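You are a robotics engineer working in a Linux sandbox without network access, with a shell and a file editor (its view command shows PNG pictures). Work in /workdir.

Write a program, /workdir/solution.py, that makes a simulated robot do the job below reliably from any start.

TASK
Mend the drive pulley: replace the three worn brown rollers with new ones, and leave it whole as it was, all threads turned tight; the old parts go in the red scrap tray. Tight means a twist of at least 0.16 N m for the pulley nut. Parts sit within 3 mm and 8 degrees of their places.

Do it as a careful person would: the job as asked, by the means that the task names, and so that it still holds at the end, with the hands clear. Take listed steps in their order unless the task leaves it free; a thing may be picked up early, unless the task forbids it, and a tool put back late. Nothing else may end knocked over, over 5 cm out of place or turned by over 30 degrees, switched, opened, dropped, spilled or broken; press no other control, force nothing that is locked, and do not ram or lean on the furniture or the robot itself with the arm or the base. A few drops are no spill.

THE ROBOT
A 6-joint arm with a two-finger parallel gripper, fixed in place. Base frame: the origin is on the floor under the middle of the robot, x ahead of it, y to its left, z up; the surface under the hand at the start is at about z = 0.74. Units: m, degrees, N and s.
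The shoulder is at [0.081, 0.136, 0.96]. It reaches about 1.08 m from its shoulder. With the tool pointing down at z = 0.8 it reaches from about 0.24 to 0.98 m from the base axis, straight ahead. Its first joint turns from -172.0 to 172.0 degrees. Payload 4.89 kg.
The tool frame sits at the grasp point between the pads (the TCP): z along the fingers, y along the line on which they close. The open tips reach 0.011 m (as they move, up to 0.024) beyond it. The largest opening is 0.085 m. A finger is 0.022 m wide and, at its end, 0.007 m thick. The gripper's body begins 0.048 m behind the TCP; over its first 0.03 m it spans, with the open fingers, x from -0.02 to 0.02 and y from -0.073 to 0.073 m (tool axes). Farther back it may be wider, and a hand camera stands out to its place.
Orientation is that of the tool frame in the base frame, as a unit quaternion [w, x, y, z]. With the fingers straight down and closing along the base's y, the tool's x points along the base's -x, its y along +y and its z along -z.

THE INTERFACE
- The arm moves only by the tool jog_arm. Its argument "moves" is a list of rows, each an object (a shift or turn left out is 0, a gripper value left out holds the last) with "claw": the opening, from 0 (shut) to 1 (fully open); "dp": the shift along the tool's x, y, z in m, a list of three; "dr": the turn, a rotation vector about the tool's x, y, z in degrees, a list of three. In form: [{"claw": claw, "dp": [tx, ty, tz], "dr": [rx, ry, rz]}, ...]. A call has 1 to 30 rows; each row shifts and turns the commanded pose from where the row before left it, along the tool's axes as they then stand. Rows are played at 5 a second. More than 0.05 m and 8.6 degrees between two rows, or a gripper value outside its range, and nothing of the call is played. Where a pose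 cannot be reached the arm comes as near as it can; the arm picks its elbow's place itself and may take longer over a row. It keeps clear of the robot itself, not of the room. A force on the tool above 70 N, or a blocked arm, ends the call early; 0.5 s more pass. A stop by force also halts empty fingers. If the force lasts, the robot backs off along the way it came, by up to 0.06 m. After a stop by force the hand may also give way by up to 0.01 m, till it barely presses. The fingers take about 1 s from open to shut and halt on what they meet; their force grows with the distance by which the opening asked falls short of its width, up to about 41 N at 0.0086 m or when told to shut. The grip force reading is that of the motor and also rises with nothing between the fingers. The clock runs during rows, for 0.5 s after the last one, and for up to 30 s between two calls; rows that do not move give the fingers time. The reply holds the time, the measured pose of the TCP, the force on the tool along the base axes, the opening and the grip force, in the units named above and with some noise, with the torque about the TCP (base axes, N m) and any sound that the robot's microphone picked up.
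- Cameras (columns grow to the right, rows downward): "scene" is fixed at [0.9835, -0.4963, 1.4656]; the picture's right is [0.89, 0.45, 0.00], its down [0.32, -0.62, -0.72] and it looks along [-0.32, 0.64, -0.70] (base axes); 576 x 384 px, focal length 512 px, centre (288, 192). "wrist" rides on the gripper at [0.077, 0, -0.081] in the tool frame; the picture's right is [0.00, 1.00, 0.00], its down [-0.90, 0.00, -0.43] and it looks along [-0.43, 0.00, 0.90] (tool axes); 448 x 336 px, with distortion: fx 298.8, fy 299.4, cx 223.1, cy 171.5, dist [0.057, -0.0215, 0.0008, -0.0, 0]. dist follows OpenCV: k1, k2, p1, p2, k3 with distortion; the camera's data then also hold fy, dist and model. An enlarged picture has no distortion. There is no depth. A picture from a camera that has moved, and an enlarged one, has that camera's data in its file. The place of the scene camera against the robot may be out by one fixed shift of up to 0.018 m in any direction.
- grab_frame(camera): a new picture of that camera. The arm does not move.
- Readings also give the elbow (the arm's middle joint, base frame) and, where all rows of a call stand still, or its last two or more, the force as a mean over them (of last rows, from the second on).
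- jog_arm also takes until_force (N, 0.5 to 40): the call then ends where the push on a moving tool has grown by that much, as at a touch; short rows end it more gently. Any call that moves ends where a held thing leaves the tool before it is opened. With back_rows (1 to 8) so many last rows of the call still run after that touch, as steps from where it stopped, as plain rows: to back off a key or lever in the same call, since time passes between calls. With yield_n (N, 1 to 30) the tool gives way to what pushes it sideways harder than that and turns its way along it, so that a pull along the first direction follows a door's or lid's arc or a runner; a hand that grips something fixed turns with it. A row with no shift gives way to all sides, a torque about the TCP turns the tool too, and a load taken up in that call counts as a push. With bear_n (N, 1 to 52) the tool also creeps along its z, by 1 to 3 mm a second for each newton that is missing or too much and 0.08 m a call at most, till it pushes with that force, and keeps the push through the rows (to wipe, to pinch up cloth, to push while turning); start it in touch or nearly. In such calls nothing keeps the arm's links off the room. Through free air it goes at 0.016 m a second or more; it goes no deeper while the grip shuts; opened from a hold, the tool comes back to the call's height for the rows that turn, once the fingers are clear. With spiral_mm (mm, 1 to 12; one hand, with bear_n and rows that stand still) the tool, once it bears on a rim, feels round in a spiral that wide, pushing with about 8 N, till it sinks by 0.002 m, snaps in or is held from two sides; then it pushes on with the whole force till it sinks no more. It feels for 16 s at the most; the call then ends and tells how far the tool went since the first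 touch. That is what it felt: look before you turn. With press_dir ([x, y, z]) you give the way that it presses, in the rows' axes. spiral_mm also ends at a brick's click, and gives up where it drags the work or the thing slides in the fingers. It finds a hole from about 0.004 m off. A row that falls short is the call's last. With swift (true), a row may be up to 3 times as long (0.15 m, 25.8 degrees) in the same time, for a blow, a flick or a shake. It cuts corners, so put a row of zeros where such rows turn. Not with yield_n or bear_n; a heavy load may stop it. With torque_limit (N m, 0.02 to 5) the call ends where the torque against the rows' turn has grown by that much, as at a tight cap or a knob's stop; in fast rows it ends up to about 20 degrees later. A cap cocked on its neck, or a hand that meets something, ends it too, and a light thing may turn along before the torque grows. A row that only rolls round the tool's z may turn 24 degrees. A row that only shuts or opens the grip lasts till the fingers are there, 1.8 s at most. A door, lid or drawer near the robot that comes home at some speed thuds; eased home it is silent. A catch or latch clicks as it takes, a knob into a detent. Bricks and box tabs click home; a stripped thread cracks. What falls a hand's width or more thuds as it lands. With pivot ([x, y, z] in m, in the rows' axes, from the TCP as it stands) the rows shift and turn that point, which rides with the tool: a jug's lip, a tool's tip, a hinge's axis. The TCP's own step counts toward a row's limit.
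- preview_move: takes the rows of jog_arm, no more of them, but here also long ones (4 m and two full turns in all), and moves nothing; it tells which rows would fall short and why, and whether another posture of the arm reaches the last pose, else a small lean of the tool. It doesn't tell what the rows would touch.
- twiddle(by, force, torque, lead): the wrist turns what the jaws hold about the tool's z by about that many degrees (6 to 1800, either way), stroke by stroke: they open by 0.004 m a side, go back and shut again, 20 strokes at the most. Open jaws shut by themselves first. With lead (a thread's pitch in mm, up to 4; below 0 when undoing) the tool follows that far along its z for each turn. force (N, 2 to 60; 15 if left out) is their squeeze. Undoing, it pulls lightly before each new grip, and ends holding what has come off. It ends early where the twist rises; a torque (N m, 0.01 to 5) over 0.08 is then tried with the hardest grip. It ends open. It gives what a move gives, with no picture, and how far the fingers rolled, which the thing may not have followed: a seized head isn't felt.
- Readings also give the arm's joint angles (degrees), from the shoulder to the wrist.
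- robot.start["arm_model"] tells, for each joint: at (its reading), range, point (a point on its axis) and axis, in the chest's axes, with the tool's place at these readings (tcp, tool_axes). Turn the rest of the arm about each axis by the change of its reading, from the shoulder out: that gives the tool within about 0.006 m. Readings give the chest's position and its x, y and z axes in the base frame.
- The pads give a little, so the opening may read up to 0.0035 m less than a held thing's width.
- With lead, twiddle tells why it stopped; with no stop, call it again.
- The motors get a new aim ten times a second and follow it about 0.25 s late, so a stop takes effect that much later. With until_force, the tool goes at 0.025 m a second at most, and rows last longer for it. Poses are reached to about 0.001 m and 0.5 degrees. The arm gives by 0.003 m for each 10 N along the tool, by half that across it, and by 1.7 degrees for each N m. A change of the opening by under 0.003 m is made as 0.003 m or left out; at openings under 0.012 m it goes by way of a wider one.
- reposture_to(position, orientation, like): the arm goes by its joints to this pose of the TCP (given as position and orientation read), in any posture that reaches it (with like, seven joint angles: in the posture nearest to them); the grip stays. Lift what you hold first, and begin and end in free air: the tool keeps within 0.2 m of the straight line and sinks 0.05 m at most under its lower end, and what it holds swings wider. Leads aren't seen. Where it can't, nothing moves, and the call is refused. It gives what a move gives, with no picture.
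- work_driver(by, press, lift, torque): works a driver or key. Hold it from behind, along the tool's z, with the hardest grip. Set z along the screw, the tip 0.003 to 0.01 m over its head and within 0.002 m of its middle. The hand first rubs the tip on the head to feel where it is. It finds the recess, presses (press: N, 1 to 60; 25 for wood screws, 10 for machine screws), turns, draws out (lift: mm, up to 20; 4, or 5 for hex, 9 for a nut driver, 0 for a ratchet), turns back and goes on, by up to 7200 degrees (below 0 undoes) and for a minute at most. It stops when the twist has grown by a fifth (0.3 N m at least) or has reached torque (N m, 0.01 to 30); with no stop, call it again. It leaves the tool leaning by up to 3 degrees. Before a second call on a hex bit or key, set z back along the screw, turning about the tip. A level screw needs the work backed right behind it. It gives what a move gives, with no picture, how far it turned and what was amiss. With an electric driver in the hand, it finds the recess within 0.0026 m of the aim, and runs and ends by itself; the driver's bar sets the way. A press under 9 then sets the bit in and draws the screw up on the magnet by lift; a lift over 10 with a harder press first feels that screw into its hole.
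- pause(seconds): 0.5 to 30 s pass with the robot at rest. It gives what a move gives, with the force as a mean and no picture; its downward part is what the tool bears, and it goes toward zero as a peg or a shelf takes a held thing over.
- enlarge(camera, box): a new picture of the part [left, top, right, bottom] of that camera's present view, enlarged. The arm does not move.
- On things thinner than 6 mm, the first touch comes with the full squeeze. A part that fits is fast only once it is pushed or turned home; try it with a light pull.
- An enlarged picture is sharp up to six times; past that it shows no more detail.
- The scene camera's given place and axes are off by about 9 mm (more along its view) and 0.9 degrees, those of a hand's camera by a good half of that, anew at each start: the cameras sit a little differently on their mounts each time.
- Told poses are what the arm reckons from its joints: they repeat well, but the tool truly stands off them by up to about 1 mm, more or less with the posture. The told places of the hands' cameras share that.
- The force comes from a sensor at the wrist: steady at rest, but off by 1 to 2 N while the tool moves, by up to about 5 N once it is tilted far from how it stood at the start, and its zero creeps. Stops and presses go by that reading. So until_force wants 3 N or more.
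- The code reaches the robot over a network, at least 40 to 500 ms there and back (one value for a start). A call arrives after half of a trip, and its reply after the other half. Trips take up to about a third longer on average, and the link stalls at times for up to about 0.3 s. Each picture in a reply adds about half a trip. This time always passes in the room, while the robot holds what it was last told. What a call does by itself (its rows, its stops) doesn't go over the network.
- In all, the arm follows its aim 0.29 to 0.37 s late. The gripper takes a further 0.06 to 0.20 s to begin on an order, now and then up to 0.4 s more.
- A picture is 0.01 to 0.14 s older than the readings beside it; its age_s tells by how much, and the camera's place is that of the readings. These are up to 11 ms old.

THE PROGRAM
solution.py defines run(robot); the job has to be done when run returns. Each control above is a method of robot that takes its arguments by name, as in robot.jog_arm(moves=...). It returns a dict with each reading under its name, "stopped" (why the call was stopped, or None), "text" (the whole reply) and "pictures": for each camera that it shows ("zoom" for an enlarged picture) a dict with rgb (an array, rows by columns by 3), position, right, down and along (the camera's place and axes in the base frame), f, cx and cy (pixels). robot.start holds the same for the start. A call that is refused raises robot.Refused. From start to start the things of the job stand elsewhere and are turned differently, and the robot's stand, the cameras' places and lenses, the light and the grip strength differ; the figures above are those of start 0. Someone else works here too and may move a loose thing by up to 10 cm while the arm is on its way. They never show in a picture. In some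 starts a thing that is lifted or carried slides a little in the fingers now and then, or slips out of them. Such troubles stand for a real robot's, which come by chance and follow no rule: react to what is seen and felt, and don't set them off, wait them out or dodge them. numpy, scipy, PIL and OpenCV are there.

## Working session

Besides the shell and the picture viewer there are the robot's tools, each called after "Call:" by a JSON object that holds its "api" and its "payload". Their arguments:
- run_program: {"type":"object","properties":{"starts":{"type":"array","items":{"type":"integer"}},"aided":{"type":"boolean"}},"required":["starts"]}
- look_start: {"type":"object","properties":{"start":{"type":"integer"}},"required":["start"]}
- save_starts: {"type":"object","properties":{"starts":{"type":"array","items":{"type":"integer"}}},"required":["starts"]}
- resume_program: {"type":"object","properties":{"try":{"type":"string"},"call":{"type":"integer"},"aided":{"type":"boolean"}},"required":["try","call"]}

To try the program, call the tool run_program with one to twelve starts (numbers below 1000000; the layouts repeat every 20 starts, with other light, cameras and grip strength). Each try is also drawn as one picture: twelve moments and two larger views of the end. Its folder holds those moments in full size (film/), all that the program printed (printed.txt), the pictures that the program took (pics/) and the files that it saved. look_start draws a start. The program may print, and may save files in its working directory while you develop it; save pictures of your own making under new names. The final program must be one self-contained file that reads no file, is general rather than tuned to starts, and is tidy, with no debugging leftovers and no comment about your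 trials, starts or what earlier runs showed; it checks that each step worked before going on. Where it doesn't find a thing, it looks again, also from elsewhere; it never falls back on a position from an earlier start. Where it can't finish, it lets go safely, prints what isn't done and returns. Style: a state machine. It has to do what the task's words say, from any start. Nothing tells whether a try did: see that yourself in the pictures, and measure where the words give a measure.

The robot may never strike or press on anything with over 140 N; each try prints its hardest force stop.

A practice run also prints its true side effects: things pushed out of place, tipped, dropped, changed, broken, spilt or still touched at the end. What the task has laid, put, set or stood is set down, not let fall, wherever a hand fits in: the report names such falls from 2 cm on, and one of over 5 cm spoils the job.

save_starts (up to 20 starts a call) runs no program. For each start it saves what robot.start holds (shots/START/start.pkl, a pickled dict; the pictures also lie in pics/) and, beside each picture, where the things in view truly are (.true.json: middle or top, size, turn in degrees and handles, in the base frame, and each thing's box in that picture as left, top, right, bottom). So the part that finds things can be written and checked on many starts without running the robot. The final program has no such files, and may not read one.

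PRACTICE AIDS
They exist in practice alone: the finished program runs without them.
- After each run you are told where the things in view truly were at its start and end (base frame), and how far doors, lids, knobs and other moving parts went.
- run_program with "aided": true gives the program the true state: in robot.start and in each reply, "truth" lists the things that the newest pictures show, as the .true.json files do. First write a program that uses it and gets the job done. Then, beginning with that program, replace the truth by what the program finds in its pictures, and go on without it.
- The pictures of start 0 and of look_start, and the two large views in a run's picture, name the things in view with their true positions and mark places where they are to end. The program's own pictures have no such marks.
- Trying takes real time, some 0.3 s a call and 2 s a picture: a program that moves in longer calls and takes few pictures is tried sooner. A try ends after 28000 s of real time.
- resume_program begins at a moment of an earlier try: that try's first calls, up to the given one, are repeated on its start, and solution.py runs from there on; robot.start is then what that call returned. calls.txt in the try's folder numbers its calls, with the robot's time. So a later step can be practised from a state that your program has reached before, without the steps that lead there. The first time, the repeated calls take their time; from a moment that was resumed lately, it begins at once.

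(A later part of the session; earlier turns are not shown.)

```bash
cd /workdir; cat src/d_robot.py
```

```text
# --------------------------------------------------------------------------------------------------------- the robot

FULL_OPENING = 85.0
ROLL_LIMIT = 166.0
SHOULDER = np.array([60.0, 0.0, 960.0])
ARM_OFFSET, ARM_LENGTH, WRIST_LINK, HAND_LENGTH = 134.0, 817.0, 100.0, 242.0


class Slipped(Exception):
    """The held part has left the fingers."""


class Bumped(Exception):
    """A move through free air met something or fell short."""


class Stuck(Exception):
    """The job cannot go on."""


def tip_reach(width):
    """How far the fingertips stand out beyond the TCP at that opening."""
    return math.sqrt(57.15 ** 2 - (width / 2 - 5.5) ** 2) - 32.9


def finger_blocks(width):
    tip, inner = tip_reach(width), width / 2
    return [((-11, 11), (inner, inner + 7.5), (tip - 6, tip)),
            ((-11, 11), (inner, inner + 12), (tip - 42, tip - 6)),
            ((-19, 19), (inner, inner + 28), (tip - 60, tip - 42)),
            ((-20, 20), (0, 73), (tip - 110, tip - 60))]


def hand_shape(width):
    """The fingers, a little oversize, as things that hide edges."""
    return join(block(*(np.add(side, (-0.7, 0.7)) for side in sides)) for sides in finger_blocks(width)).around(2)


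def hand_points(width):
    """Points on the fingers, the gripper's body and its camera, for judging how much room they have."""
    blocks = finger_blocks(width) + [((-65, 100), (0, 45), (-130, -72)), ((-45, 45), (0, 45), (-220, -130))]
    points = np.vstack([np.stack(np.meshgrid(*(np.linspace(*side, count) for side, count in zip(sides, (7, 3, 5)))), -1)
                        .reshape(-1, 3) for sides in blocks])
    return np.vstack([points, points * (1, -1, 1)])


def wrist_link(p, z):
    """Direction of the wrist's last link but one, from which the roll counts, and the way from shoulder to wrist."""
    wrist = p - HAND_LENGTH * z - SHOULDER
    radius = max(length(level(wrist)), ARM_OFFSET)
    side = bearing(math.degrees(math.atan2(wrist[1], wrist[0]) - math.asin(ARM_OFFSET / radius)) + 90)
    link = unit(np.cross(side, z))
    return link, wrist + WRIST_LINK * link - ARM_OFFSET * side


def roll_of(pose):
    link = wrist_link(pose.p, pose.z)[0]
    return math.degrees(math.atan2(np.cross(link, pose.x) @ pose.z, link @ pose.x))


def tool_pose(p, roll, z=-Z):
    return Pose.from_axes(p, np.cross(z, turn(z * roll) @ wrist_link(p, z)[0]), z)


def within_reach(pose):
    """Whether the arm gets there, neither stretched out nor folded up, and with its wrist well over the bench."""
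    way = wrist_link(pose.p, pose.z)[1]
    return 0.25 < length(way) / ARM_LENGTH < 0.985 and SHOULDER[2] + way[2] > BENCH + 165


def drawn_in(pose):
    """The tool's pose, moved towards the robot by as little as brings it within reach."""
    poses = [pose.moved(unit(level(SHOULDER - pose.p)) * shift) for shift in range(0, 600, 10)]
    return next(filter(within_reach, poses), pose)


def rows_through(poses):
    steps = [a.inverse() * b for a, b in zip(poses, poses[1:])]
    return [{'dp': (step.p / 1000).tolist(), 'dr': turn_vector(step.R).tolist()} for step in steps]


def screw_rows(angle, step, axis):
    """Rows that turn the tool about that axis of its frame along the thread; above zero it is screwed in."""
    count = max(1, math.ceil(abs(angle) / step))
    share = axis * angle / count
    return [{'dp': (share * PITCH / 360e3).tolist(), 'dr': share.tolist()} for _ in range(count)]


def still(count):
    return [{'dp': [0.0, 0.0, 0.0]} for _ in range(count)]


class Arm:
    """Moves the tool, keeps its latest readings, and notices when a held part is lost."""

    def __init__(self, robot):
        self.robot = robot
        self.grip = None
        self.read(robot.start)

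    def read(self, reply):
        w, x, y, z = reply['orientation']
        self.pose = Pose(1000 * np.array(reply['position']), Rotation.from_quat([x, y, z, w]).as_matrix())
        self.width = 1000 * reply['gripper_width']
        self.push, self.twist = reply['force'][2], reply['torque'][2]

    def play(self, rows, **options):
        """Play the rows, and tell whether they ran to their end."""
        for first in range(0, len(rows), 30):
            reply = self.robot.jog_arm(moves=rows[first:first + 30], **options)
            self.read(reply)
            if self.grip and reply['stopped'] and 'until_force' not in options:
                self.read(self.robot.jog_arm(moves=still(1)))
            if self.grip and self.width < self.grip / 2:
                self.grip = None
                raise Slipped
            if reply['stopped']:
                return False
        return True

    def between(self, start, goal, step, step_turn):
        """Poses on the straight way from start to goal, with the roll going round the way that the wrist can."""
        rolls = roll_of(start), roll_of(goal)
        angle = abs(rolls[1] - rolls[0]) + angle_between(start.z, goal.z)
        angle += angle_between(level(start.p - SHOULDER), level(goal.p - SHOULDER))
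        count = max(1, math.ceil(length(goal.p - start.p) / step), math.ceil(angle / step_turn))
        return [tool_pose(start.p + share * (goal.p - start.p), rolls[0] + share * (rolls[1] - rolls[0]),
                          unit(start.z + share * (goal.z - start.z))) for share in np.arange(1, count + 1) / count]

    def move(self, *goals, opening=None, settle=False):
        """Go through the goals in free air."""
        poses = [self.pose]
        for goal in goals:
            poses += self.between(poses[-1], goal, 24 if self.grip else 45, 15 if self.grip else 22)
            poses.append(poses[-1])
        rows = rows_through(poses if settle else poses[:-1]) + still(settle)
        if opening is not None and not self.grip:
            rows[0]['claw'] = opening / FULL_OPENING
        whole = self.play(rows, swift=any(length(row.get('dr', 0)) > 8.5 for row in rows))
        if not whole or length(self.pose.p - goals[-1].p) > 10:
            raise Bumped

    def travel(self, goal, height, opening=None, settle=False):
        """Rise to that height at least, cross over, and come down on the goal."""
        turning = abs(roll_of(goal) - roll_of(self.pose)) + angle_between(goal.z, self.pose.z)
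        if length(np.cross(goal.p - self.pose.p, goal.z)) < 12 and turning < 12:
            return self.move(goal, opening=opening, settle=settle)
        heights = sorted({height, max(height, self.pose.p[2] - 30, goal.p[2] - 30)})
        up, down = ([drawn_in(pose.raised_to(z)) for z in heights if pose.p[2] < z - 2] for pose in (self.pose, goal))
        if self.pose.p[2] < height - 20 and opening is not None and not self.grip:
            self.move(up.pop(0))
        return self.move(*up, *down[::-1], goal, opening=opening, settle=settle)

    def feel(self, goal, beyond, force=4.0, along=None):
        """Line up and go to the goal and beyond, by default along the tool, till a touch; return the way left to go."""
        along = goal.z if along is None else along
        for end in 16.0, -beyond:     # the halt on the way takes the backlash out of the last stretch
            way = (goal.p - self.pose.p) @ along
            if end > 0 and way < end + 8:
                continue
            marks = [mark for mark in (*np.arange(way, 6, -5.0), *np.arange(min(way, 6), end, -1.5)) if end < mark < way]
            poses = self.between(self.pose, goal.moved(-along * way), 5, 5)
            poses += [goal.moved(-along * mark) for mark in (*marks, end)]
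            if not self.play(rows_through([self.pose] + poses), until_force=force):
                return (goal.p - self.pose.p) @ along
        return None

    def shut(self):
        self.play([{'claw': 0.0}])

    def open(self, opening):
        self.grip = None
        self.play([{'claw': opening / FULL_OPENING}])


class Eyes:
    """Takes enlarged pictures, and knows where the wrist camera sits on the hand."""

    def __init__(self, robot, arm):
        self.robot, self.arm = robot, arm
        self.lens = robot.start['pictures']['wrist']
        told = self.told(self.lens)
        self.mount = arm.pose.inverse() * told
        self.offset = (told.p - arm.pose.p) @ told.R
        self.fix = Pose()

    @staticmethod
    def told(picture):
        axes = np.column_stack([picture[name] for name in ('right', 'down', 'along')])
        return Pose(1000 * np.array(picture['position']), Rotation.from_matrix(axes).as_matrix())

    def scene(self):
        picture = self.robot.grab_frame(camera='scene')['pictures']['scene']
        return Shot(picture, self.told(picture), Shape())

    def wrist(self, target, half):
        """A shot that shows at least half that far to each side of the target, as far as the camera's view goes."""
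        local = (self.arm.pose * self.mount * self.fix).inverse().apply(target)
        size = np.array(self.lens['rgb'].shape[1::-1])
        box = size * np.clip(2 * half * self.lens['f'] / local[2] / size[1], 1 / 6, 1)
        middle = np.array([self.lens['cx'], self.lens['cy']]) + self.lens['f'] * local[:2] / local[2]
        corner = np.clip(middle - box / 2, 0, size - box)
        reply = self.robot.enlarge(camera='wrist', box=[int(value) for value in (*corner, *(corner + box))])
        picture = reply['pictures']['zoom']
        axes = self.told(picture).R
        camera = Pose(self.arm.pose.p + axes @ self.offset, axes) * self.fix
        return Shot(picture, camera, hand_shape(self.arm.width).at(self.arm.pose))

    def viewpoint(self, target, height, roll, slant):
        """The tool's pose, at that height and roll, from which the target shows that far from straight below."""
        pose = tool_pose(np.append(target[:2], height), roll)
        camera = (pose * self.mount).p
        shift = pose.x * ((camera[2] - target[2]) * math.tan(math.radians(slant)) - self.mount.p[0])
        return drawn_in(tool_pose(pose.p + shift, roll))
```

```bash
cd /workdir; sed -n 1,370p src/e_job.py
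```

```text
# ----------------------------------------------------------------------------------------------------------- the job

HIGH, LOW, TRAVEL = 320.0, 160.0, 136.0     # heights of the TCP over the bench: overview, close view, carrying
ON_A_LEVEL = (6, 6, 0, 0, 0, 10)            # how far a pose may be off: shifts and turns along x, y and z
LYING = (6, 6, 3, 3, 3, 10)
ANYWHERE = (6, 6, 15, 12, 12, 12)
FAINT, SEEN, SURE = 0.4, 0.65, 0.8          # coverage needed of a thing where it is expected, elsewhere, beyond doubt
TRIES = 10                                  # at one step
SETBACKS = 6                                # bumps and failed checks in all


@dataclass(eq=False)
class Part:
    kind: Kind
    pose: Pose = None           # where it was last seen or set down
    seat: Pose = None           # its place on the pulley
    seated: bool = False
    spot: np.ndarray = None     # the place on the mat that is kept for it


@dataclass(eq=False)
class Step:
    part: Part
    goal: str                   # 'mat', 'tray' or 'pulley'
    tries: int = 0
    misses: tuple = ()          # the tool's poses in which the fingers did not get the part

    def __str__(self):
        return f'{self.part.kind.name} to the {self.goal}'


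@dataclass
class Hold:
    tool: Pose
    cost: float = 0.0
    width: float = 0.0          # of the part between the fingers
    opening: float = 0.0
    aside: float = None         # if the part cannot be fitted from this hold: the tilt at which it is set down anew


def holds_on(kind, pose):
    """The ways to take a part: as it is fitted, or so as to bring it nearer or to topple it the right way up."""
    def hold(y, z, tilt, width, depth):
        tool = Pose.from_axes(pose.p, y, z).turned(y * tilt)
        return tool.moved(-tool.z * (tip_reach(width) - depth))

    if kind.rolls:
        axes = [(y, unit(y * y[2] - Z)) for y in (pose.z, -pose.z)]
    else:
        z = pose.z if kind.two_way and pose.z[2] < 0 else -pose.z
        z = -Z if angle_between(z, -Z) < 6 else z
        axes = [(unit(np.cross(z, pose.R @ bearing(spin))), z) for spin in np.arange(90, 450, kind.period or 30)]
    for y, z in axes if misfit(kind, pose.z) < (40 if kind.radius < 20 else 65) else ():
        for tilt in 0, 15, -15, 28, -28:
            tool = hold(y, z, tilt, kind.width, kind.depth - (0 if kind.rolls else abs(tilt) / 7))
            yield Hold(tool, 15 * abs(tilt), kind.width, kind.opening, None if kind.rolls else tilt or None)
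    if kind.radius < 20:
        across = unit(np.cross(Z, pose.z))
        for y in (across, -across) if abs(pose.z[2]) < 0.9 else map(bearing, range(0, 360, 30)):
            for tilt, aside in (0, 0), (25, 25), (-25, -25), (-25, 45), (0, 48), (45, -25):
                after = misfit(kind, turn(y * (aside - tilt)) @ pose.z)
                if after < topple_angle(kind) - 8 or 90 < after < misfit(kind, pose.z) - 65:
                    tool = hold(y, -Z, tilt, 2 * kind.radius, 1.5)
                    yield Hold(tool, 300 + 2 * abs(tilt) + 3 * after, 2 * kind.radius, 2 * kind.radius + 9, aside)


class Job:
    """The state machine: each state is a method that does one thing, checks it, and returns the next state."""

    def __init__(self, robot):
        self.robot = robot
        self.arm = Arm(robot)
        self.eyes = Eyes(robot, self.arm)
        self.bench = BENCH
        self.pulley = None
        self.mat = None
        self.overviews = []
        self.nut, self.spacer, self.plate, self.tray = (Part(kind) for kind in (NUT, SPACER, PLATE, TRAY))
        self.parts = [self.nut, self.spacer, self.plate, self.tray]
        self.rollers, self.scrapped = [], []    # those that belong in the pulley, and those that are in the tray
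        self.steps = [Step(part, 'mat') for part in (self.nut, self.spacer, self.plate)]
        self.stages = [('open the pulley', self.inspect), ('change the rollers', self.check_rollers),
                       ('close the pulley and tighten its nut', self.check_all)]    # each ends with a check
        self.setbacks = 0
        self.threaded = True                    # the nut is on its thread
        self.first_shot = None                  # the shot in which the present part was found
        self.hold = None                        # how it is taken
        self.held = None                        # its pose in the tool's frame
        self.aim = None                         # the tool's pose for setting it down
        self.idle_push = 0.0                    # the force reading with nothing touched

    def run(self):
        state = self.find_pulley
        while state:
            try:
                state = state()
            except Slipped:
                state = self.after_slip
            except Bumped:
                state = self.after_bump
            except (Stuck, self.robot.Refused) as reason:
                state = self.give_up(reason)

    @property
    def step(self):
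        return self.steps[0]

    @property
    def part(self):
        return self.steps[0].part

    def count_try(self):
        self.step.tries += 1
        if self.step.tries > TRIES:
            raise Stuck(f'too many tries at bringing the {self.step}')

    def count_setback(self, what):
        self.setbacks += 1
        if self.setbacks > SETBACKS:
            raise Stuck(what)

    # ------------------------------------------------------------------------------------------------- what is where

    def look(self, target, height, half, roll=None, slant=8.0, opening=None):
        """Go to that height over the target and take a shot of it."""
        roll = np.clip(roll_of(self.arm.pose), -100, 100) if roll is None else roll
        view = self.eyes.viewpoint(target, self.bench + height, roll, slant)
        self.arm.travel(view, self.bench + TRAVEL, opening=opening, settle=True)
        return self.eyes.wrist(target, half)

    def surroundings(self, part):
        """The solids of all known things but this one."""
        others = [other.kind.shape.at(other.pose) for other in self.parts if other is not part and other.pose]
        return join([HOUSING.at(self.pulley), *others]).plain()

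    def pocket(self, number):
        """The pose of a roller in that pocket."""
        out = bearing(self.pulley.yaw + 60 * number)
        return Pose.from_axes(self.pulley.p + POCKET_RADIUS * out + POCKET_HEIGHT * Z, Z, np.cross(Z, out))

    def over_pulley(self, place, margin=0.0):
        return length(level(place - self.pulley.p)) < RIM_RADIUS + margin

    def in_tray(self, place):
        return np.all(np.abs(self.tray.pose.inverse().apply(place)) < (60, 50, 12))

    def taken(self, place, part):
        """Whether another small part is known to be at that place."""
        return any(length(other.pose.p - place) < 11 for other in self.parts
                   if other is not part and other.pose and max(other.kind.radius, part.kind.radius) < 20)

    def free_spot(self, part):
        others = [other for other in self.parts if other is not part]
        filled = [(other.pose.p, 1.4 * other.kind.radius) for other in others if other.pose]
        filled += [(other.spot, 1.4 * other.kind.radius) for other in others if other.spot is not None]
        for place in self.mat.free_places(part.kind.radius + 8, filled):
            if within_reach(tool_pose(place + Z * 60, 0)):
                return place
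        raise Stuck(f'there is no room on the mat for the {part.kind.name}')

    def hints(self, part, shots, centre, half):
        """Places where the shots show something like the part, the likeliest first."""
        kind, found = part.kind, []
        for shot in shots:
            found += spots(shot, kind, np.append(centre[:2], self.bench + kind.half + 4), half, 8)
            if part is not self.tray and self.over_pulley(centre, half):
                floor = PLATE.seat - 4.7 if self.plate.seated else POCKET_HEIGHT if kind.radius < 20 else RIM_TOP + 10
                found += spots(shot, kind, self.pulley.p + Z * (floor + kind.half + 4), RIM_RADIUS + kind.radius, 8)
        places = []
        for _, place in sorted(found, key=lambda spot: -spot[0]):
            new = all(length(place - other) > 1.5 * kind.radius for other in places)
            on_top, within = place[2] > self.bench + 30, self.over_pulley(place)
            if new and on_top == within and not self.taken(place, part) and self.mat.near(place):
                places.append(place)
        return places

    def sightings(self, part):
        """Places to look at for the part, each with the height to look from: where it was, then wherever it seems."""
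        centre = part.pose.p if part.pose else self.pulley.p
        if part.pose:
            yield centre, TRAVEL if part.kind.radius < 20 else LOW + 36
        else:
            yield from ((place, HIGH) for place in self.hints(part, self.overviews, centre, 360)[:2])
        for roll, half in (0, 140), (0, 400), (120, 400), (-120, 400):
            shot = self.look(centre, HIGH, half, roll, 20, FULL_OPENING)
            yield from ((place, HIGH) for place in self.hints(part, [shot], centre, half)[:3])
        yield from ((place, HIGH) for place in self.hints(part, [self.eyes.scene()], self.pulley.p, 500)[:3])

    def candidates(self, part, shot, place):
        """Coverage, pose and shot for each thing near that place that may be the part."""
        kind, hiders = part.kind, self.surroundings(part)
        if part.pose and length(part.pose.p - place) < 1:
            yield *match(shot, kind.shape, [part.pose], 5, ON_A_LEVEL, hiders), shot
        for spot in self.hints(part, [shot], place, kind.radius + 30)[:2]:
            close = self.eyes.wrist(spot, 1.4 * kind.radius + 10)
            floor, span = spot[2] - kind.half - 4, 4 + kind.radius / 4
            for turns, spread in (resting_turns(kind), LYING), (leaning_turns(kind), ANYWHERE):
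                poses = [Pose(close.on_level(close.project(spot), floor + rest_height(kind, R)), R) for R in turns]
                coverage, pose = match(close, kind.shape, poses, span, spread, hiders)
                if coverage > FAINT:
                    poses = [Pose(pose.p, pose.R @ R) for R in spins(kind)]
                    yield *match(close, kind.shape, poses, 2, spread, hiders), close

    def recognise(self, part, shot, place):
        """If the part shows near that place, note its pose and return the shot that shows it best."""
        best = SEEN, None, None
        for coverage, pose, close in self.candidates(part, shot, place):
            if coverage > best[0] and close.colour_share(part.kind, pose) > 0.15 and not self.taken(pose.p, part):
                best = coverage + 0.05, pose, close
                if coverage > SURE:
                    break
        if best[1]:
            self.note(part, best[1])
        return best[2]

    def find(self, part):
        """Look for the part until it is seen, note its pose, and return the shot."""
        for place, height in self.sightings(part):
            shot = self.recognise(part, self.look(place, height, part.kind.radius + 35), place)
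            if shot:
                return shot
        raise Stuck(f'the {part.kind.name} is nowhere to be seen')

    def note(self, part, pose):
        """Take the pose as the part's, turned as nearly like its last one as its symmetry allows."""
        period = part.kind.period
        if part.pose and period:
            options = [Pose(pose.p, pose.R @ turn(Z * spin)) for spin in np.arange(0, 360, period)]
            pose = min(options, key=lambda option: angle_between(option.x, part.pose.x))
        if part is self.tray:
            for roller in self.scrapped:
                roller.pose = pose * part.pose.inverse() * roller.pose
        part.pose = pose

    def sits(self, part, pose):
        return length(pose.p - part.seat.p) < 3 and length(np.cross(pose.z, part.seat.z)) < math.sin(math.radians(7))

    def feel_top(self):
        """Touch the top of the nut, and tell how much higher it is than expected."""
        touch = tool_pose(self.pulley.p + Z * (NUT.seat + NUT.half + tip_reach(0)), 0)
        self.arm.travel(touch.moved(Z * 22), self.bench + TRAVEL, opening=0)
        left = self.arm.feel(touch, 10, force=3.0)
        self.arm.move(touch.moved(Z * 25))
        if left is None:
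            raise Stuck('the pulley nut is not where the pictures show it')
        return left

    # ------------------------------------------------------------------------------------------------------ the stages

    def find_pulley(self):
        middle = np.append(SHOULDER[:2], self.bench + PLATE.seat)
        guesses = [place for _, place in spots(self.eyes.scene(), PULLEY, middle, 950, 3)]
        for guess in guesses + [middle + 650 * bearing(angle) for angle in (0, -30, 30, -60, 60, -90, 90)]:
            shot = self.look(guess, HIGH, 300, 0, 20, FULL_OPENING)
            for _, place in spots(shot, PULLEY, guess, 300, 2):
                close = self.look(place, HIGH, 80, 0, 20)
                rough = sweep(close, PULLEY.shape, [Pose(place)], 25)[0]
                coverage, pose = match(close, PULLEY.shape, [Pose(rough.p, R) for R in spins(PULLEY)], 5, LYING)
                if coverage > SEEN - 0.1:
                    self.pulley = Pose.upright(np.append(pose.p[:2], self.bench), pose.yaw)
                    return self.survey
        raise Stuck('the drive pulley is nowhere to be seen')

    def survey(self):
        """See the pulley from three sides, feel its height, and so learn where it and the wrist camera truly are."""
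        plate, close, self.overviews = self.pulley.moved(Z * PLATE.seat), [], []
        for roll, heights in (120, (HIGH, LOW)), (-120, (LOW, HIGH)), (0, (HIGH, LOW)):
            for height in heights:
                shot = self.look(plate.p, height, 300 if height == HIGH else 68, roll, 15 if height == HIGH else 24)
                (self.overviews if height == HIGH else close).append(shot)
        shots, spread = close + self.overviews, (20, 20, 0, 0, 0, 5, 6, 6, 6, 1, 1, 1)
        starts = [match(shot, PULLEY.shape, [plate], 20, LYING)[1] for shot in shots]
        self.pulley = fit(shots, PULLEY.shape, plate, spread, starts=starts)[0].moved(-Z * PLATE.seat)
        self.bench += self.feel_top()
        plate, fix = fit(shots, PULLEY.shape, self.pulley.raised_to(self.bench + PLATE.seat), spread, starts=starts)
        for shot in shots:
            shot.camera *= fix
        if min(shot.coverage(PULLEY.shape, plate) for shot in close) < FAINT:
            self.count_setback('the views of the pulley do not agree')
            return self.find_pulley
        self.eyes.fix *= fix
        self.pulley = plate.moved(-Z * PLATE.seat)
        self.mat = Mat(self.overviews, self.pulley.p)
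        for part in self.plate, self.spacer, self.nut:
            part.pose = part.seat = self.pulley.moved(Z * part.kind.seat)
            part.seated, part.spot = True, self.free_spot(part)
        self.nut.pose = match(close[-1], NUT.shape, [Pose(self.nut.seat.p, R) for R in spins(NUT)], 1, ON_A_LEVEL)[1]
        return self.next_step

    def look_inside(self, roll):
        return self.look(self.pulley.p + Z * POCKET_HEIGHT, LOW, 68, roll, 10, FULL_OPENING)

    def inspect(self):
        """Look into the open pulley, find the worn rollers and the tray, and plan the exchange."""
        for roll in None, 60, -60:
            shot, hiders = self.look_inside(roll), HOUSING.at(self.pulley).plain()
            shares = [shot.colour_share(WORN, self.pocket(number), hiders) for number in range(6)]
            order = np.argsort(shares)[::-1]
            if shares[order[2]] > 2 * shares[order[3]] + 0.1:
                break
        else:
            raise Stuck('the worn rollers cannot be told from the others')
        self.find(self.tray)
        worn, sound = ([Part(kind, seat, seat, True) for seat in map(self.pocket, sorted(numbers))]
                       for kind, numbers in ((WORN, order[:3]), (SOUND, order[3:])))
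        new = [Part(NEW, seat=roller.seat) for roller in worn]
        self.parts += worn + sound + new
        self.rollers = sound + new
        self.steps = [Step(roller, 'tray') for roller in worn] + [Step(roller, 'pulley') for roller in new]
        return self.stage_done

    def check_rollers(self):
        """See that all six rollers lie in their pockets, and plan the closing."""
        astray = self.rollers
        for roll in None, 60, -60:
            shot = self.look_inside(roll)
            fits = [match(shot, one.kind.shape, [one.seat], 3, ON_A_LEVEL, self.surroundings(one)) for one in astray]
            astray = [one for one, (coverage, pose) in zip(astray, fits) if coverage < FAINT or not self.sits(one, pose)]
            if not astray:
                self.steps = [Step(part, 'pulley') for part in (self.plate, self.spacer, self.nut)]
                return self.stage_done
        self.count_setback('a roller does not stay in its pocket')
        for roller in astray:
            roller.seated = False
            self.steps.append(Step(roller, 'pulley'))
        return self.next_step

    def check_all(self):
        """Feel that the nut stands as low as it did at first, and see that the worn rollers are still in the tray."""
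        if self.feel_top() > 1.5:
            self.steps = [Step(self.nut, 'mat'), Step(self.nut, 'pulley')]
        else:
            shot = self.find(self.tray)
            for roller in [one for one in self.scrapped if not self.recognise(one, shot, one.pose.p)]:
                self.find(roller)
            self.steps = [Step(roller, 'tray') for roller in self.scrapped if not self.in_tray(roller.pose.p)]
            self.scrapped = [roller for roller in self.scrapped if self.in_tray(roller.pose.p)]
        if not self.steps:
            return self.finish
        self.count_setback('the work does not pass its check')
        return self.next_step

    def next_step(self):
        return self.locate if self.steps else self.stages[0][1]

    def stage_done(self):
        self.stages.pop(0)
        return self.next_step

    def step_done(self):
        self.steps.pop(0)
        return self.next_step

    # --------------------------------------------------------------------------------------------------- taking a part

    def roomiest(self, holds, opening, roll=0.0):
        """Of the holds that the arm can get to, the cheapest, counting also roll and lack of room for the hand."""
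        around, best, lowest = self.surroundings(self.part), None, math.inf

        def room(hold, tool):
            points = tool.apply(hand_points(hold.opening or opening))
            return min(around.distance(points), points[:, 2].min() - self.bench, 3.0)

        holds = [hold for hold in holds if abs(roll_of(hold.tool)) < ROLL_LIMIT and within_reach(hold.tool)]
        for cost, hold in sorted(((hold.cost + abs(roll_of(hold.tool) - roll), hold) for hold in holds), key=lambda c: c[0]):
            if cost < lowest:
                cost += 60 * (3.0 - room(hold, hold.tool))
                if cost < lowest and room(hold, self.hover(hold.tool)) > 1:
                    best, lowest = hold, cost
```

```bash
cd /workdir; sed -n 371,720p src/e_job.py
```

```text
        if not best:
            raise Stuck(f'the hand has no room to bring the {self.step}')
        return best

    def hover(self, tool):
        """The tool's pose drawn back along its axis, to where the fingers are clear of the part and of the shaft."""
        back = 30.0
        if self.over_pulley(tool.p):
            back = max(back, min(70.0, self.bench + SHAFT_TOP + 26 - tool.p[2]))
        return tool.moved(-tool.z * back)

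    def best_hold(self, roll=None):
        """The hold to use on the present part; the threaded nut is taken so as to leave the wrist a long stroke."""
        part, pose = self.part, self.part.pose
        if part.seated and part.kind.rolls:     # halfway between touching the next roller and touching the guide
            pose = pose.moved(0.7 * unit(level(pose.p - self.pulley.p)))
        holds = [hold for hold in holds_on(part.kind, pose) if not (part.seated and hold.cost)]
        for hold in holds:
            hold.cost += sum(100 for miss in self.step.misses if length(miss.p - hold.tool.p) < 4
                             and abs(miss.y @ hold.tool.y) > 0.95)
        if roll is None and part is self.nut and self.threaded:
            roll = ROLL_LIMIT if self.step.goal == 'mat' else -ROLL_LIMIT
        return self.roomiest(holds, 0, roll or 0.0)

    def line_up(self, tool, opening=None):
        """Get onto the line along which the tool goes to that pose."""
        here = self.arm.pose
        over = tool.moved(-tool.z * np.clip((tool.p - here.p) @ tool.z, 20, 70))
        wider = opening and abs(opening - self.arm.width) > 2.5
        if wider or length(over.p - here.p) > 4 or length(turn_vector(over.R.T @ here.R)) > 4:
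            self.arm.travel(over, self.bench + TRAVEL, opening=opening if wider else None)

    def locate(self):
        self.count_try()
        self.first_shot = None if self.part.seated else self.find(self.part)
        return self.approach

    def approach(self):
        """Hover over the part and take a second look, which gives its height and shows that it is still there."""
        part, kind = self.part, self.part.kind
        hold = self.best_hold()
        self.arm.travel(self.hover(hold.tool), self.bench + TRAVEL, opening=hold.opening, settle=True)
        shot, hiders = self.eyes.wrist(part.pose.p, kind.radius + 14), self.surroundings(part)
        if part.seated:
            coverage, pose = match(shot, kind.shape, [part.pose], 3, ON_A_LEVEL, hiders)
            if part is self.nut:
                pose = Pose(part.pose.p, pose.R)
        else:
            own = match(shot, kind.shape, [part.pose], 10, LYING, hiders)[1]
            shots = [self.first_shot, shot]
            pose = fit(shots, kind.shape, part.pose, ANYWHERE, hiders, starts=[part.pose, own])[0]
            coverage = min(view.coverage(kind.shape, pose, hiders) for view in shots)
        if coverage < (FAINT if part.seated else SEEN - 0.1):
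            part.seated = part is self.nut and self.threaded
            return self.locate
        self.note(part, pose)
        self.hold = self.best_hold(roll_of(hold.tool))
        return self.grasp

    def close_on_part(self):
        """Shut the fingers, and tell whether they have the part as planned."""
        kind, width = self.part.kind, self.hold.width
        self.idle_push = self.arm.push
        self.arm.shut()
        if not width - (1.5 if width == kind.width else 6) < self.arm.width < width + 1.5:
            self.arm.open(max(self.hold.opening, self.arm.width + 5))
            return False
        self.arm.grip = self.arm.width
        held = self.arm.pose.inverse() * self.part.pose
        axis = Y * np.sign(held.z[1]) if kind.rolls and width == kind.width else held.z * (1, 0, 1)
        self.held = held.moved(-Y * held.p[1]).turned(swing(held.z, axis))
        return True

    def grasp(self):
        part, tool = self.part, self.hold.tool
        self.line_up(tool, self.hold.opening)
        left = self.arm.feel(tool, 0)
        if (left is None or left < (2.5 if part.seated else 3.5)) and self.close_on_part():
            if part is self.nut and self.threaded:
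                return self.unscrew if self.step.goal == 'mat' else self.screw_on
            return self.carry
        self.step.misses += (tool,)
        self.arm.move(self.hover(tool))
        return self.locate

    # ------------------------------------------------------------------------------------------------- setting it down

    @property
    def goal(self):
        """Where the held part goes next."""
        return self.step.goal if self.hold.aside is None else 'aside'

    def holds_at_seat(self):
        """The ways to bring the held part into its seat: one for each turn that its symmetry allows."""
        kind, seat = self.part.kind, self.part.seat
        for spin in np.arange(0, 360, 180 if kind.rolls else kind.period or 30):
            if kind.period:
                tool = Pose(seat.p, seat.R @ turn(Z * spin) @ self.held.R.T)
            else:
                tool = Pose.from_axes(seat.p, turn(Z * spin) @ (seat.z if kind.rolls else Y), -Z)
            axis = tool.R @ self.held.z
            tool = tool.turned(swing(axis, seat.z * np.sign(axis @ seat.z)))
            yield Hold(tool.moved(-tool.R @ self.held.p), 150 if kind is PLATE and spin else 0)

    def holds_over(self, floor, tilts):
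        """The ways to set the held part on that place."""
        for yaw in range(0, 360, 30):
            for tilt in tilts:
                R = Pose.from_axes(floor, bearing(yaw), -Z).R @ turn(Y * tilt)
                middle = floor + Z * rest_height(self.part.kind, R @ self.held.R)
                yield Hold(Pose(middle - R @ self.held.p, R), 10 * abs(tilt))

    def place_in_tray(self):
        self.find(self.tray)
        places = [self.tray.pose.apply(np.array([x, y, 0.0])) for x in (-32, 0, 32) for y in (-18, 18)]
        free = [place for place in places if all(length(level(place - old.pose.p)) > 30 for old in self.scrapped)]
        return np.append(min(free or places, key=lambda place: length(place - SHOULDER))[:2], self.bench + TRAY_FLOOR)

    def carry(self):
        """Lift the part clear and bring it over its goal."""
        part, here = self.part, self.arm.pose
        part.seated = False
        if here.p[2] < self.bench + TRAVEL - 3:
            self.arm.move(drawn_in(here.raised_to(self.bench + TRAVEL + 2)))
        if self.goal == 'pulley':
            holds = self.holds_at_seat()
        elif self.goal == 'tray':
            holds = self.holds_over(self.place_in_tray(), range(-30, 31, 10))
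        else:
            part.spot = self.free_spot(part) if part.spot is None else part.spot
            holds = self.holds_over(part.spot, [self.hold.aside or 0])
        roll = -ROLL_LIMIT if part is self.nut and self.goal == 'pulley' else 0.0
        self.aim = self.roomiest(holds, self.arm.width + 5, roll).tool
        over = self.aim.moved(-self.aim.z * 28)
        if self.goal == 'pulley' and not part.kind.rolls:
            over = self.aim.moved(Z * (SHAFT_TOP + 8 + part.kind.half - part.kind.seat))
        self.arm.travel(over, self.bench + TRAVEL, settle=True)
        return self.align if self.goal == 'pulley' else self.set_down

    def set_aside(self):
        """Have the held part set on the mat, to be taken anew."""
        self.hold.aside = 0.0
        return self.carry

    def align(self):
        """See how the part sits in the fingers, where it may have slid, and line it up with its seat."""
        kind, tool = self.part.kind, self.arm.pose
        expected, hiders = tool * self.held, self.surroundings(self.part)
        shot = self.eyes.wrist(expected.p, kind.radius + 12)
        coverage, pose = match(shot, kind.shape, [expected], 1, (0.7, 0.4, 0.3, 0.3, 0.5, 2), hiders, tool.R)
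        if not kind.rolls and (coverage < SURE or length(pose.p - expected.p) > 1.5):
            slid = [expected.moved(tool.z * slide) for slide in (0, 2, 4, 6)]
            other = match(shot, kind.shape, slid, 6, (4, 0.5, 3, 1, 10, 5), hiders, tool.R)
            coverage, pose = other if other[0] > coverage else (coverage, pose)
        if coverage > FAINT:
            self.held = tool.inverse() * pose
        if misfit(kind, pose.z) > 8 or coverage < SEEN - 0.1 and not kind.rolls:
            return self.set_aside
        self.aim = min((hold.tool for hold in self.holds_at_seat()), key=lambda aim: angle_between(aim.x, self.aim.x))
        return self.start_nut if kind is NUT else self.fit_in

    def feel_for_seat(self, aim, beyond, slack, force):
        """Lower the held part straight down, shifting it a little wherever it lands early; tell whether it got there."""
        for x, y in (0, 0), (0, 1), (0, -1), (1, 0), (-1, 0), (2, 0), (-2, 0):
            self.idle_push = self.arm.push
            left = self.arm.feel(aim.moved(0.9 * level(x * aim.x + y * aim.y)), beyond, force, -Z)
            if left is not None and left < slack:
                return True
            self.arm.move(self.arm.pose.moved(Z * 6))
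        return False

    def fit_in(self):
        kind = self.part.kind
        if self.feel_for_seat(self.aim, 7, 4.0 if kind.rolls else 2.2, 7.0 if kind is PLATE else 4.5):
            return self.release
        return self.set_aside

    def set_down(self):
        part = self.part
        left = self.arm.feel(self.aim, 8, 4.5)
        if left is not None and left < 8:
            return self.release
        self.count_try()
        if self.goal != 'tray':
            self.mat.block(part.spot, part.kind.radius + 10)
            part.spot = None
        return self.carry

    def release(self):
        """Let go, draw back, and see that the part lies where it should."""
        part, kind, goal = self.part, self.part.kind, self.goal
        part.pose = self.arm.pose * self.held
        self.arm.open(self.arm.width + (5.5 if goal == 'pulley' and kind.rolls else 9))
        self.arm.move(self.hover(self.arm.pose), settle=True)
        if goal == 'aside':
            return self.locate
        shot = self.eyes.wrist(part.pose.p, kind.radius + 14)
        expected = part.pose.raised_to((self.aim * self.held).p[2])
        coverage, pose = match(shot, kind.shape, [expected], 6, (4, 4, 0, 2, 2, 6), self.surroundings(part))
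        if coverage > FAINT:
            self.note(part, pose)
        if goal == 'pulley':
            part.seated = coverage > FAINT and self.sits(part, pose)
            return self.step_done if part.seated else self.locate
        if goal == 'tray':
            if shot.colour_share(TRAY, part.pose) < 0.4:
                return self.locate
            self.scrapped.append(part)
        return self.step_done

    # --------------------------------------------------------------------------------------------------------- the nut

    def stroke(self, roll, step, axis=Z, **options):
        """Turn the held nut along its thread up to that roll, and follow its pose; tell whether it got there."""
        before = roll_of(self.arm.pose)
        whole = self.arm.play(screw_rows(roll - before, step, axis), **options)
        turned = roll_of(self.arm.pose) - before
        self.nut.pose = self.nut.pose.turned(-Z * turned).moved(-Z * PITCH * turned / 360)
        return whole

    def on_thread(self):
        """Pull lightly at the held nut, and tell whether the thread holds it."""
        height = self.arm.pose.p[2]
        for pulls in range(1, 7):
            self.arm.play([{'dp': [0.0, 0.0, -0.002]}] + still(1))
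            if self.arm.pose.p[2] > height + 2.5:
                break
            if self.arm.push < self.idle_push - 3.0:
                self.arm.play([{'dp': [0.0, 0.0, 0.002 * min(pulls, 2)]}])
                return True
        return False

    def leave_nut(self):
        self.arm.open(NUT.opening)
        self.arm.move(self.hover(self.arm.pose))

    def regrip(self):
        """Open, turn the hand back, and take the nut anew; tell whether it is held by its flats."""
        self.arm.open(NUT.opening)
        self.hold = self.best_hold()
        self.arm.move(self.hold.tool)
        if self.close_on_part():
            return True
        self.arm.move(self.hover(self.hold.tool))
        return False

    def unscrew(self):
        self.stroke(-ROLL_LIMIT, 23)
        self.threaded = self.on_thread()
        if not self.threaded:
            return self.carry
        if self.nut.pose.p[2] > self.bench + SHAFT_TOP + 2 * NUT.half:
            raise Stuck('the pulley nut does not come off')
        return self.unscrew if self.regrip() else self.locate

    def start_nut(self):
        """Rest the nut on the end of the thread and turn it till the thread holds it."""
        aim = self.aim.moved(Z * THREAD_LENGTH)
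        for _ in range(3):
            if not self.feel_for_seat(aim, 4, 2.0, 4.0):
                break
            self.nut.pose = Pose(self.nut.seat.p + Z * THREAD_LENGTH, (self.arm.pose * self.held).R)
            self.arm.play([{'dp': [0.0, 0.0, 0.001]}])
            self.stroke(ROLL_LIMIT, 8, -self.held.z, pivot=(self.held.p / 1000).tolist(), torque_limit=0.15)
            self.threaded = self.nut.seated = self.on_thread()
            if self.threaded:
                self.nut.pose = Pose.upright(self.nut.pose.p, self.nut.pose.yaw)
                return self.screw_on if self.regrip() else self.locate
            self.arm.move(self.arm.pose.moved(Z * 8), aim.moved(Z * 12))
        return self.set_aside

    def screw_on(self):
        gap = self.nut.pose.p[2] - self.nut.seat.p[2]
        if gap < -4:
            raise Stuck('the pulley nut turns without getting tight')
        if self.stroke(ROLL_LIMIT, 23 if gap > 2.2 else 8, torque_limit=0.1 if gap < 3 else 0.15):
            return self.screw_on if self.regrip() else self.locate
        if self.nut.pose.p[2] - self.nut.seat.p[2] < 3:
            return self.tighten
        self.count_setback('the pulley nut binds on its thread')
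        self.steps.insert(0, Step(self.nut, 'mat'))
        return self.unscrew if self.regrip() else self.locate

    def tighten(self):
        """Turn on in small steps till the twist is well over the least that counts as tight."""
        if roll_of(self.arm.pose) > ROLL_LIMIT - 60 and not self.regrip():
            return self.locate
        last = 0.0
        for _ in range(18):
            self.stroke(roll_of(self.arm.pose) + 3, 4)
            slipping = self.arm.width > self.arm.grip + 1.0
            if min(last, self.arm.twist) > (1.3 * TIGHT if slipping else TIGHTEN_TO):
                self.leave_nut()
                return self.step_done
            last = self.arm.twist
        return self.screw_on if self.regrip() else self.locate

    # -------------------------------------------------------------------------------------------- troubles and endings

    def after_slip(self):
        """Guess where the lost part has fallen: back into its seat, or to the bench below the hand."""
        part = self.part
        pose = self.arm.pose * self.held
        if part is self.nut and self.threaded:
            self.leave_nut()
            return self.locate
        part.seated = False
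        if length(level(pose.p - part.seat.p)) < 8:
            part.pose = Pose(part.seat.p + Z * (THREAD_LENGTH if part is self.nut else 0), pose.R)
        else:
            part.pose = pose.raised_to(self.bench + rest_height(part.kind, pose.R))
        return self.locate

    def after_bump(self):
        self.count_setback('the hand keeps meeting something on its way')
        self.arm.move(drawn_in(self.arm.pose.raised_to(max(self.arm.pose.p[2] + 20, self.bench + TRAVEL))))
        if self.arm.grip:
            return self.carry
        return self.next_step if self.mat else self.find_pulley

    def clear_hand(self):
        here = self.arm.pose
        self.arm.move(drawn_in(here.raised_to(max(here.p[2], self.bench + LOW + 60))))

    def finish(self):
        self.clear_hand()
        print('Done: the worn rollers are in the tray, the new ones are in, and the pulley nut is tight.')

    def give_up(self, reason):
        """Say what is not done, set down what the hand holds, and take the hand away."""
        print(f'Not finished: {reason}.')
        print('Stages not done:', '; '.join(name for name, _ in self.stages))
        print('Steps left of the first of them:', '; '.join(map(str, self.steps)) or 'its check')
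        with suppress(Slipped, Bumped, Stuck, self.robot.Refused):
            if self.arm.grip and not (self.part is self.nut and self.threaded):
                self.set_aside()
                self.carry()
                self.arm.feel(self.aim, 10, 4.5)
            if self.arm.grip:
                self.arm.open(self.arm.width + 9)
            self.clear_hand()


def run(robot):
    Job(robot).run()
```

```bash
cd /workdir; cat src/c_vision.py
```

```text
# ------------------------------------------------------------------------------------------------------------ vision

def tones(rgb):
    """Warmth and greenness, which do not depend on the brightness."""
    return np.log(np.maximum(rgb, 0) + 4.0) @ np.array([[1.0, -1.0], [0.0, 2.0], [-1.0, -1.0]])


def likeness(rgb, colour):
    """1 where the colour is within the given ranges, falling to 0 outside them."""
    low, high = np.transpose(colour)
    tone = tones(rgb)
    return np.exp(-(np.maximum(np.maximum(low - tone, tone - high), 0) ** 2).sum(-1) / 0.12 ** 2)


def gradients(rgb, blur):
    image = cv2.GaussianBlur(np.sqrt(np.maximum(rgb, 0)), (0, 0), blur)
    return [cv2.Sobel(image, cv2.CV_32F, dx, 1 - dx, scale=1 / 8) for dx in (1, 0)]


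def grain(gx, gy):
    """The size of gradient that the camera's noise explains."""
    return max(0.04, 2.5 * float(np.percentile(np.sqrt((gx ** 2 + gy ** 2).sum(-1)), 30)))


def direction_field(rgb, blur):
    """Per pixel a complex number: twice the angle of the edge's normal, with a size near 1 where the edge is clear."""
    gx, gy = gradients(rgb, blur)
    return ((gx + 1j * gy) ** 2).sum(-1) / ((gx ** 2 + gy ** 2).sum(-1) + (1.5 * grain(gx, gy)) ** 2)


def sample(image, pixels, how=cv2.INTER_LINEAR):
    return cv2.remap(image, pixels[..., 0].astype(np.float32), pixels[..., 1].astype(np.float32), how,
                     borderMode=cv2.BORDER_REPLICATE)


class Shot:
    """A picture without distortion, the pose of its camera, and the fingers that were in front of it."""

    def __init__(self, picture, camera, hand):
        self.rgb = picture['rgb'].astype(np.float32)
        self.f, self.centre = picture['f'], np.array([picture['cx'], picture['cy']]) - 0.5
        self.size = np.array(self.rgb.shape[1::-1])
        self.camera, self.hand = camera, hand
        self.gx, self.gy = gradients(self.rgb, 0.8)
        self.grain = grain(self.gx, self.gy)

    def project(self, points, fix=Pose()):
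        local = (self.camera * fix).inverse().apply(points)
        return self.centre + self.f * local[..., :2] / np.maximum(local[..., 2:], 1.0)

    def scale(self, point):
        """Pixels for each mm at that point."""
        return self.f / length(point - self.camera.p)

    def on_level(self, pixel, height):
        ray = self.camera.R @ np.append((pixel - self.centre) / self.f, 1.0)
        return self.camera.p + ray * (height - self.camera.p[2]) / ray[2]

    def shows(self, points, hiders=Shape(), fix=Pose()):
        pixels = self.project(points, fix)
        inside = np.all((pixels > 2) & (pixels < self.size - 3), -1)
        return inside & ~(self.hand + hiders).hides(points, (self.camera * fix).p)

    def outline(self, shape, pose, hiders, fix=Pose()):
        """The shape's visible edge points, with their pixels and their normals in the picture."""
        points, tangents = shape.outline(pose.inverse().apply((self.camera * fix).p))
        pixels = self.project(pose.apply(points), fix)
        run = self.project(pose.apply(points + 0.1 * tangents), fix) - pixels
        size = np.linalg.norm(run, axis=1)
        keep = self.shows(pose.apply(points), hiders, fix) & (size > 0.04 * self.scale(pose.p))
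        return points[keep], pixels[keep], run[keep, ::-1] * (1, -1) / size[keep, None]

    def edges(self, pixels, normals, reach):
        """For each pixel, how far along its normal the likeliest edge lies; nan where there is none."""
        if not len(pixels):
            return np.zeros(0)
        steps = np.arange(-reach - 0.25, reach + 0.3, 0.25)
        tangents = normals[:, ::-1] * (1, -1)
        lanes = [(pixels + side * tangents)[:, None] + steps[:, None] * normals[:, None] for side in (-1.5, 0, 1.5)]
        gx, gy = (sum(sample(image, lane, cv2.INTER_CUBIC) for lane in lanes) / 3 for image in (self.gx, self.gy))
        nx, ny = normals.T[:, :, None, None]
        strength = np.sqrt(np.maximum(((gx * nx + gy * ny) ** 2 - 2 * (gx * ny - gy * nx) ** 2).sum(-1), 0))
        middle = strength[:, 1:-1]
        peaks = (middle > strength[:, :-2]) & (middle >= strength[:, 2:]) & (middle > self.grain)
        merit = peaks * np.sqrt(middle) * np.exp(-(steps[1:-1] / reach) ** 2)
        return np.where(peaks.any(1), steps[1:-1][merit.argmax(1)], np.nan)

    def coverage(self, shape, pose, hiders=Shape()):
        """The share of the shape's visible edges that the picture bears out."""
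        _, pixels, normals = self.outline(shape, pose, hiders)
        offsets = self.edges(pixels, normals, max(1.25, 0.35 * self.scale(pose.p)))
        return np.isfinite(offsets).sum() / max(len(offsets), 24)

    def colour_share(self, kind, pose, hiders=Shape()):
        """How much of the thing's place in the picture has the kind's colour."""
        steps = np.linspace(-0.7, 0.7, 9) * kind.radius
        points = pose.p + np.array([a * self.camera.x + b * self.camera.y for a in steps for b in steps])
        points += np.outer(np.ones(len(points)), unit(self.camera.p - pose.p) * kind.half)
        points = points[self.shows(points, hiders)]
        if not len(points):
            return 0.0
        return float(likeness(sample(self.rgb, self.project(points)[None]), kind.colour).mean())

    def flatten(self, centre, half, cell):
        """The picture laid on the level plane through centre: colours, places, and which of them are seen."""
        steps = np.arange(-half, half + cell / 2, cell)
        places = centre + np.stack([*np.meshgrid(steps, steps), np.zeros((len(steps),) * 2)], -1)
        image = cv2.GaussianBlur(self.rgb, (0, 0), max(0.5, 0.4 * cell * self.scale(centre)))
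        seen = self.shows(places.reshape(-1, 3)).reshape(places.shape[:2])
        return sample(image, self.project(places)), places, seen


def spots(shot, kind, centre, half, count):
    """Scores and places of the roundish patches of the kind's size and colour on the level plane through centre."""
    image, places, seen = shot.flatten(centre, half, kind.radius / 6)
    offsets = np.arange(-12, 13) / 6
    offsets = offsets + 1j * offsets[:, None]
    radii = np.abs(offsets)

    def mean(values, mask, weights=1.0):
        return cv2.filter2D(values.astype(np.float32), -1, mask * weights / mask.sum(), borderType=cv2.BORDER_CONSTANT)

    like, field = likeness(image, kind.colour) * seen, direction_field(image, 0.8) * seen
    patch = mean(like, radii < 0.8) - 0.5 * mean(like, (radii > 1.5) & (radii < 2))
    rim, doubled = (radii > 0.6) & (radii < 1.35), np.exp(2j * np.angle(offsets))
    roundness = mean(field.real, rim, doubled.real) + mean(field.imag, rim, doubled.imag)
    score = np.maximum(patch, 0) * np.maximum(roundness, 0)
    peaks = (score == cv2.dilate(score, np.ones((9, 9), np.uint8))) & (score > 0.01)
    return sorted(zip(score[peaks], places[peaks]), key=lambda spot: -spot[0])[:count]


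def sweep(shot, shape, poses, span, hiders=Shape()):
    """The poses, each slid on its level by up to span to where it suits the picture, the best suited first."""
    reach = span * shot.scale(poses[0].p)
    step = max(1.0, reach / 12)
    field = direction_field(shot.rgb, max(1.0, 0.6 * step))
    field = np.dstack([field.real, field.imag])
    steps = np.arange(-reach, reach + step / 2, step)
    shifts = np.stack(np.meshgrid(steps, steps), -1).reshape(-1, 2)
    results = []
    for pose in poses:
        _, pixels, normals = shot.outline(shape, pose, hiders)
        if len(pixels):
            doubled = (normals[:, 0] + 1j * normals[:, 1]) ** 2
            values = sample(field, pixels + shifts[:, None])
            scores = (values[..., 0] @ doubled.real + values[..., 1] @ doubled.imag) / (len(pixels) + 20)
            place = shot.on_level(shot.project(pose.p) + shifts[scores.argmax()], pose.p[2])
            results.append((scores.max(), Pose(place, pose.R)))
    return [pose for _, pose in sorted(results, key=lambda result: -result[0])] or poses


def fit(shots, shape, pose, spread, hiders=Shape(), axes=np.eye(3), starts=None):
    """Fit the shape's edges to the shots and return its pose and a correction of the camera's pose.

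    spread tells how far the pose may be off: three shifts and three turns along the given axes, and six more for the
    camera if that is to be corrected too.  starts gives, for each shot, the pose at which to look for edges first.
    """
    spread = np.maximum(spread, 1e-3)
    change = np.zeros(len(spread))

    def model(values):
        fix = Pose(values[6:9], turn(values[9:])) if len(values) > 6 else Pose()
        return pose.moved(axes @ values[:3]).turned(axes @ values[3:6]), fix

    def residuals(values):
        part, fix = model(values)
        return np.concatenate([((shot.project(part.apply(points), fix) - targets) * normals).sum(1)
                               for shot, points, targets, normals in matches])

    for reach in (2, 3, 2.5, 2, 1.5) if starts else (5, 4, 3, 2, 1.5):
        part, fix = model(change)
        matches = []
        for shot, start in zip(shots, starts or [part] * len(shots)):
            points, pixels, normals = shot.outline(shape, start, hiders, fix)
            offsets = shot.edges(pixels, normals, reach)
            found = np.isfinite(offsets)
            matches.append((shot, points[found], (pixels + offsets[:, None] * normals)[found], normals[found]))
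        starts = None
        errors = residuals(change)
        slopes = np.column_stack([residuals(change + 0.01 * e) - errors for e in np.eye(len(change))]) / 0.01
        weights = np.ones(len(errors))
        for _ in range(5):
            weighted = slopes.T * weights / 2.0 ** 2
            step = np.linalg.solve(weighted @ slopes + np.diag(spread ** -2.0), -weighted @ errors - change / spread ** 2)
            weights = 1 / (1 + ((errors + slopes @ step) / (0.35 * reach)) ** 2)
        change += step
    return model(change)


def match(shot, shape, poses, span, spread, hiders=Shape(), axes=np.eye(3)):
    """The coverage and the pose of the best fit that begins near one of the poses."""
    fits = [fit([shot], shape, pose, spread, hiders, axes)[0] for pose in sweep(shot, shape, poses, span, hiders)[:3]]
    return max(((shot.coverage(shape, pose, hiders), pose) for pose in fits), key=lambda result: result[0])


class Mat:
    """A map of where the work mat round the pulley is bare, known by its prevailing, cool colour."""
    CELL = 3.0

    def __init__(self, shots, centre):
        flats = [shot.flatten(centre, 390, self.CELL) for shot in shots]
        self.places = flats[0][1]
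        self.radii = self.distances(centre)
        near = np.vstack([tones(image)[seen & (self.radii > 90) & (self.radii < 200)] for image, _, seen in flats])
        counts, *bins = np.histogram2d(*near.T, 50, [(-0.7, 0.2), (-0.35, 0.55)])
        peak = np.unravel_index(cv2.GaussianBlur(counts, (0, 0), 2).argmax(), counts.shape)
        tone = np.array([edges[i] + 0.009 for edges, i in zip(bins, peak)])
        bare = np.any([seen & (np.linalg.norm(tones(image) - tone, axis=-1) < 0.12) for image, _, seen in flats], 0)
        bare = (cv2.medianBlur(bare.astype(np.uint8), 5) > 0) & (self.radii > 90)
        patches = cv2.connectedComponents(bare.astype(np.uint8))[1]
        self.bare = bare & np.isin(patches, patches[bare & (self.radii < 130)])
        hull = cv2.convexHull(cv2.findNonZero((self.bare | (self.radii < 90)).astype(np.uint8)))
        self.outside = self.depth(cv2.fillConvexPoly(np.ones(bare.shape, np.uint8), hull, 0))
        self.border = (self.outside > 0) & (self.depth(~self.bare) < 30)

    def depth(self, mask):
        """For each place, how far it lies inside the mask."""
        return self.CELL * cv2.distanceTransform(mask.astype(np.uint8), cv2.DIST_L2, 5)

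    def distances(self, place):
        return np.linalg.norm(level(self.places - place), axis=-1)

    def near(self, place):
        distances = self.distances(place)
        return self.outside.flat[distances.argmin()] + distances.min() < 75

    def block(self, place, radius):
        self.bare &= self.distances(place) > radius

    def free_places(self, need, filled):
        """Places with that much room beside the filled circles: first those near the pulley, the robot, and no edge."""
        free = self.radii < 385
        for place, radius in filled:
            free &= self.distances(place) > radius
        cost = self.radii + 4 * np.maximum(max(need, 40) + 15 - self.depth(free & self.bare), 0)
        cost += np.maximum(self.distances(np.zeros(3)) - 820, 0)
        fits = self.depth(free & (self.bare | self.border)) > need
        return self.places[fits][np.argsort(cost[fits])]
```

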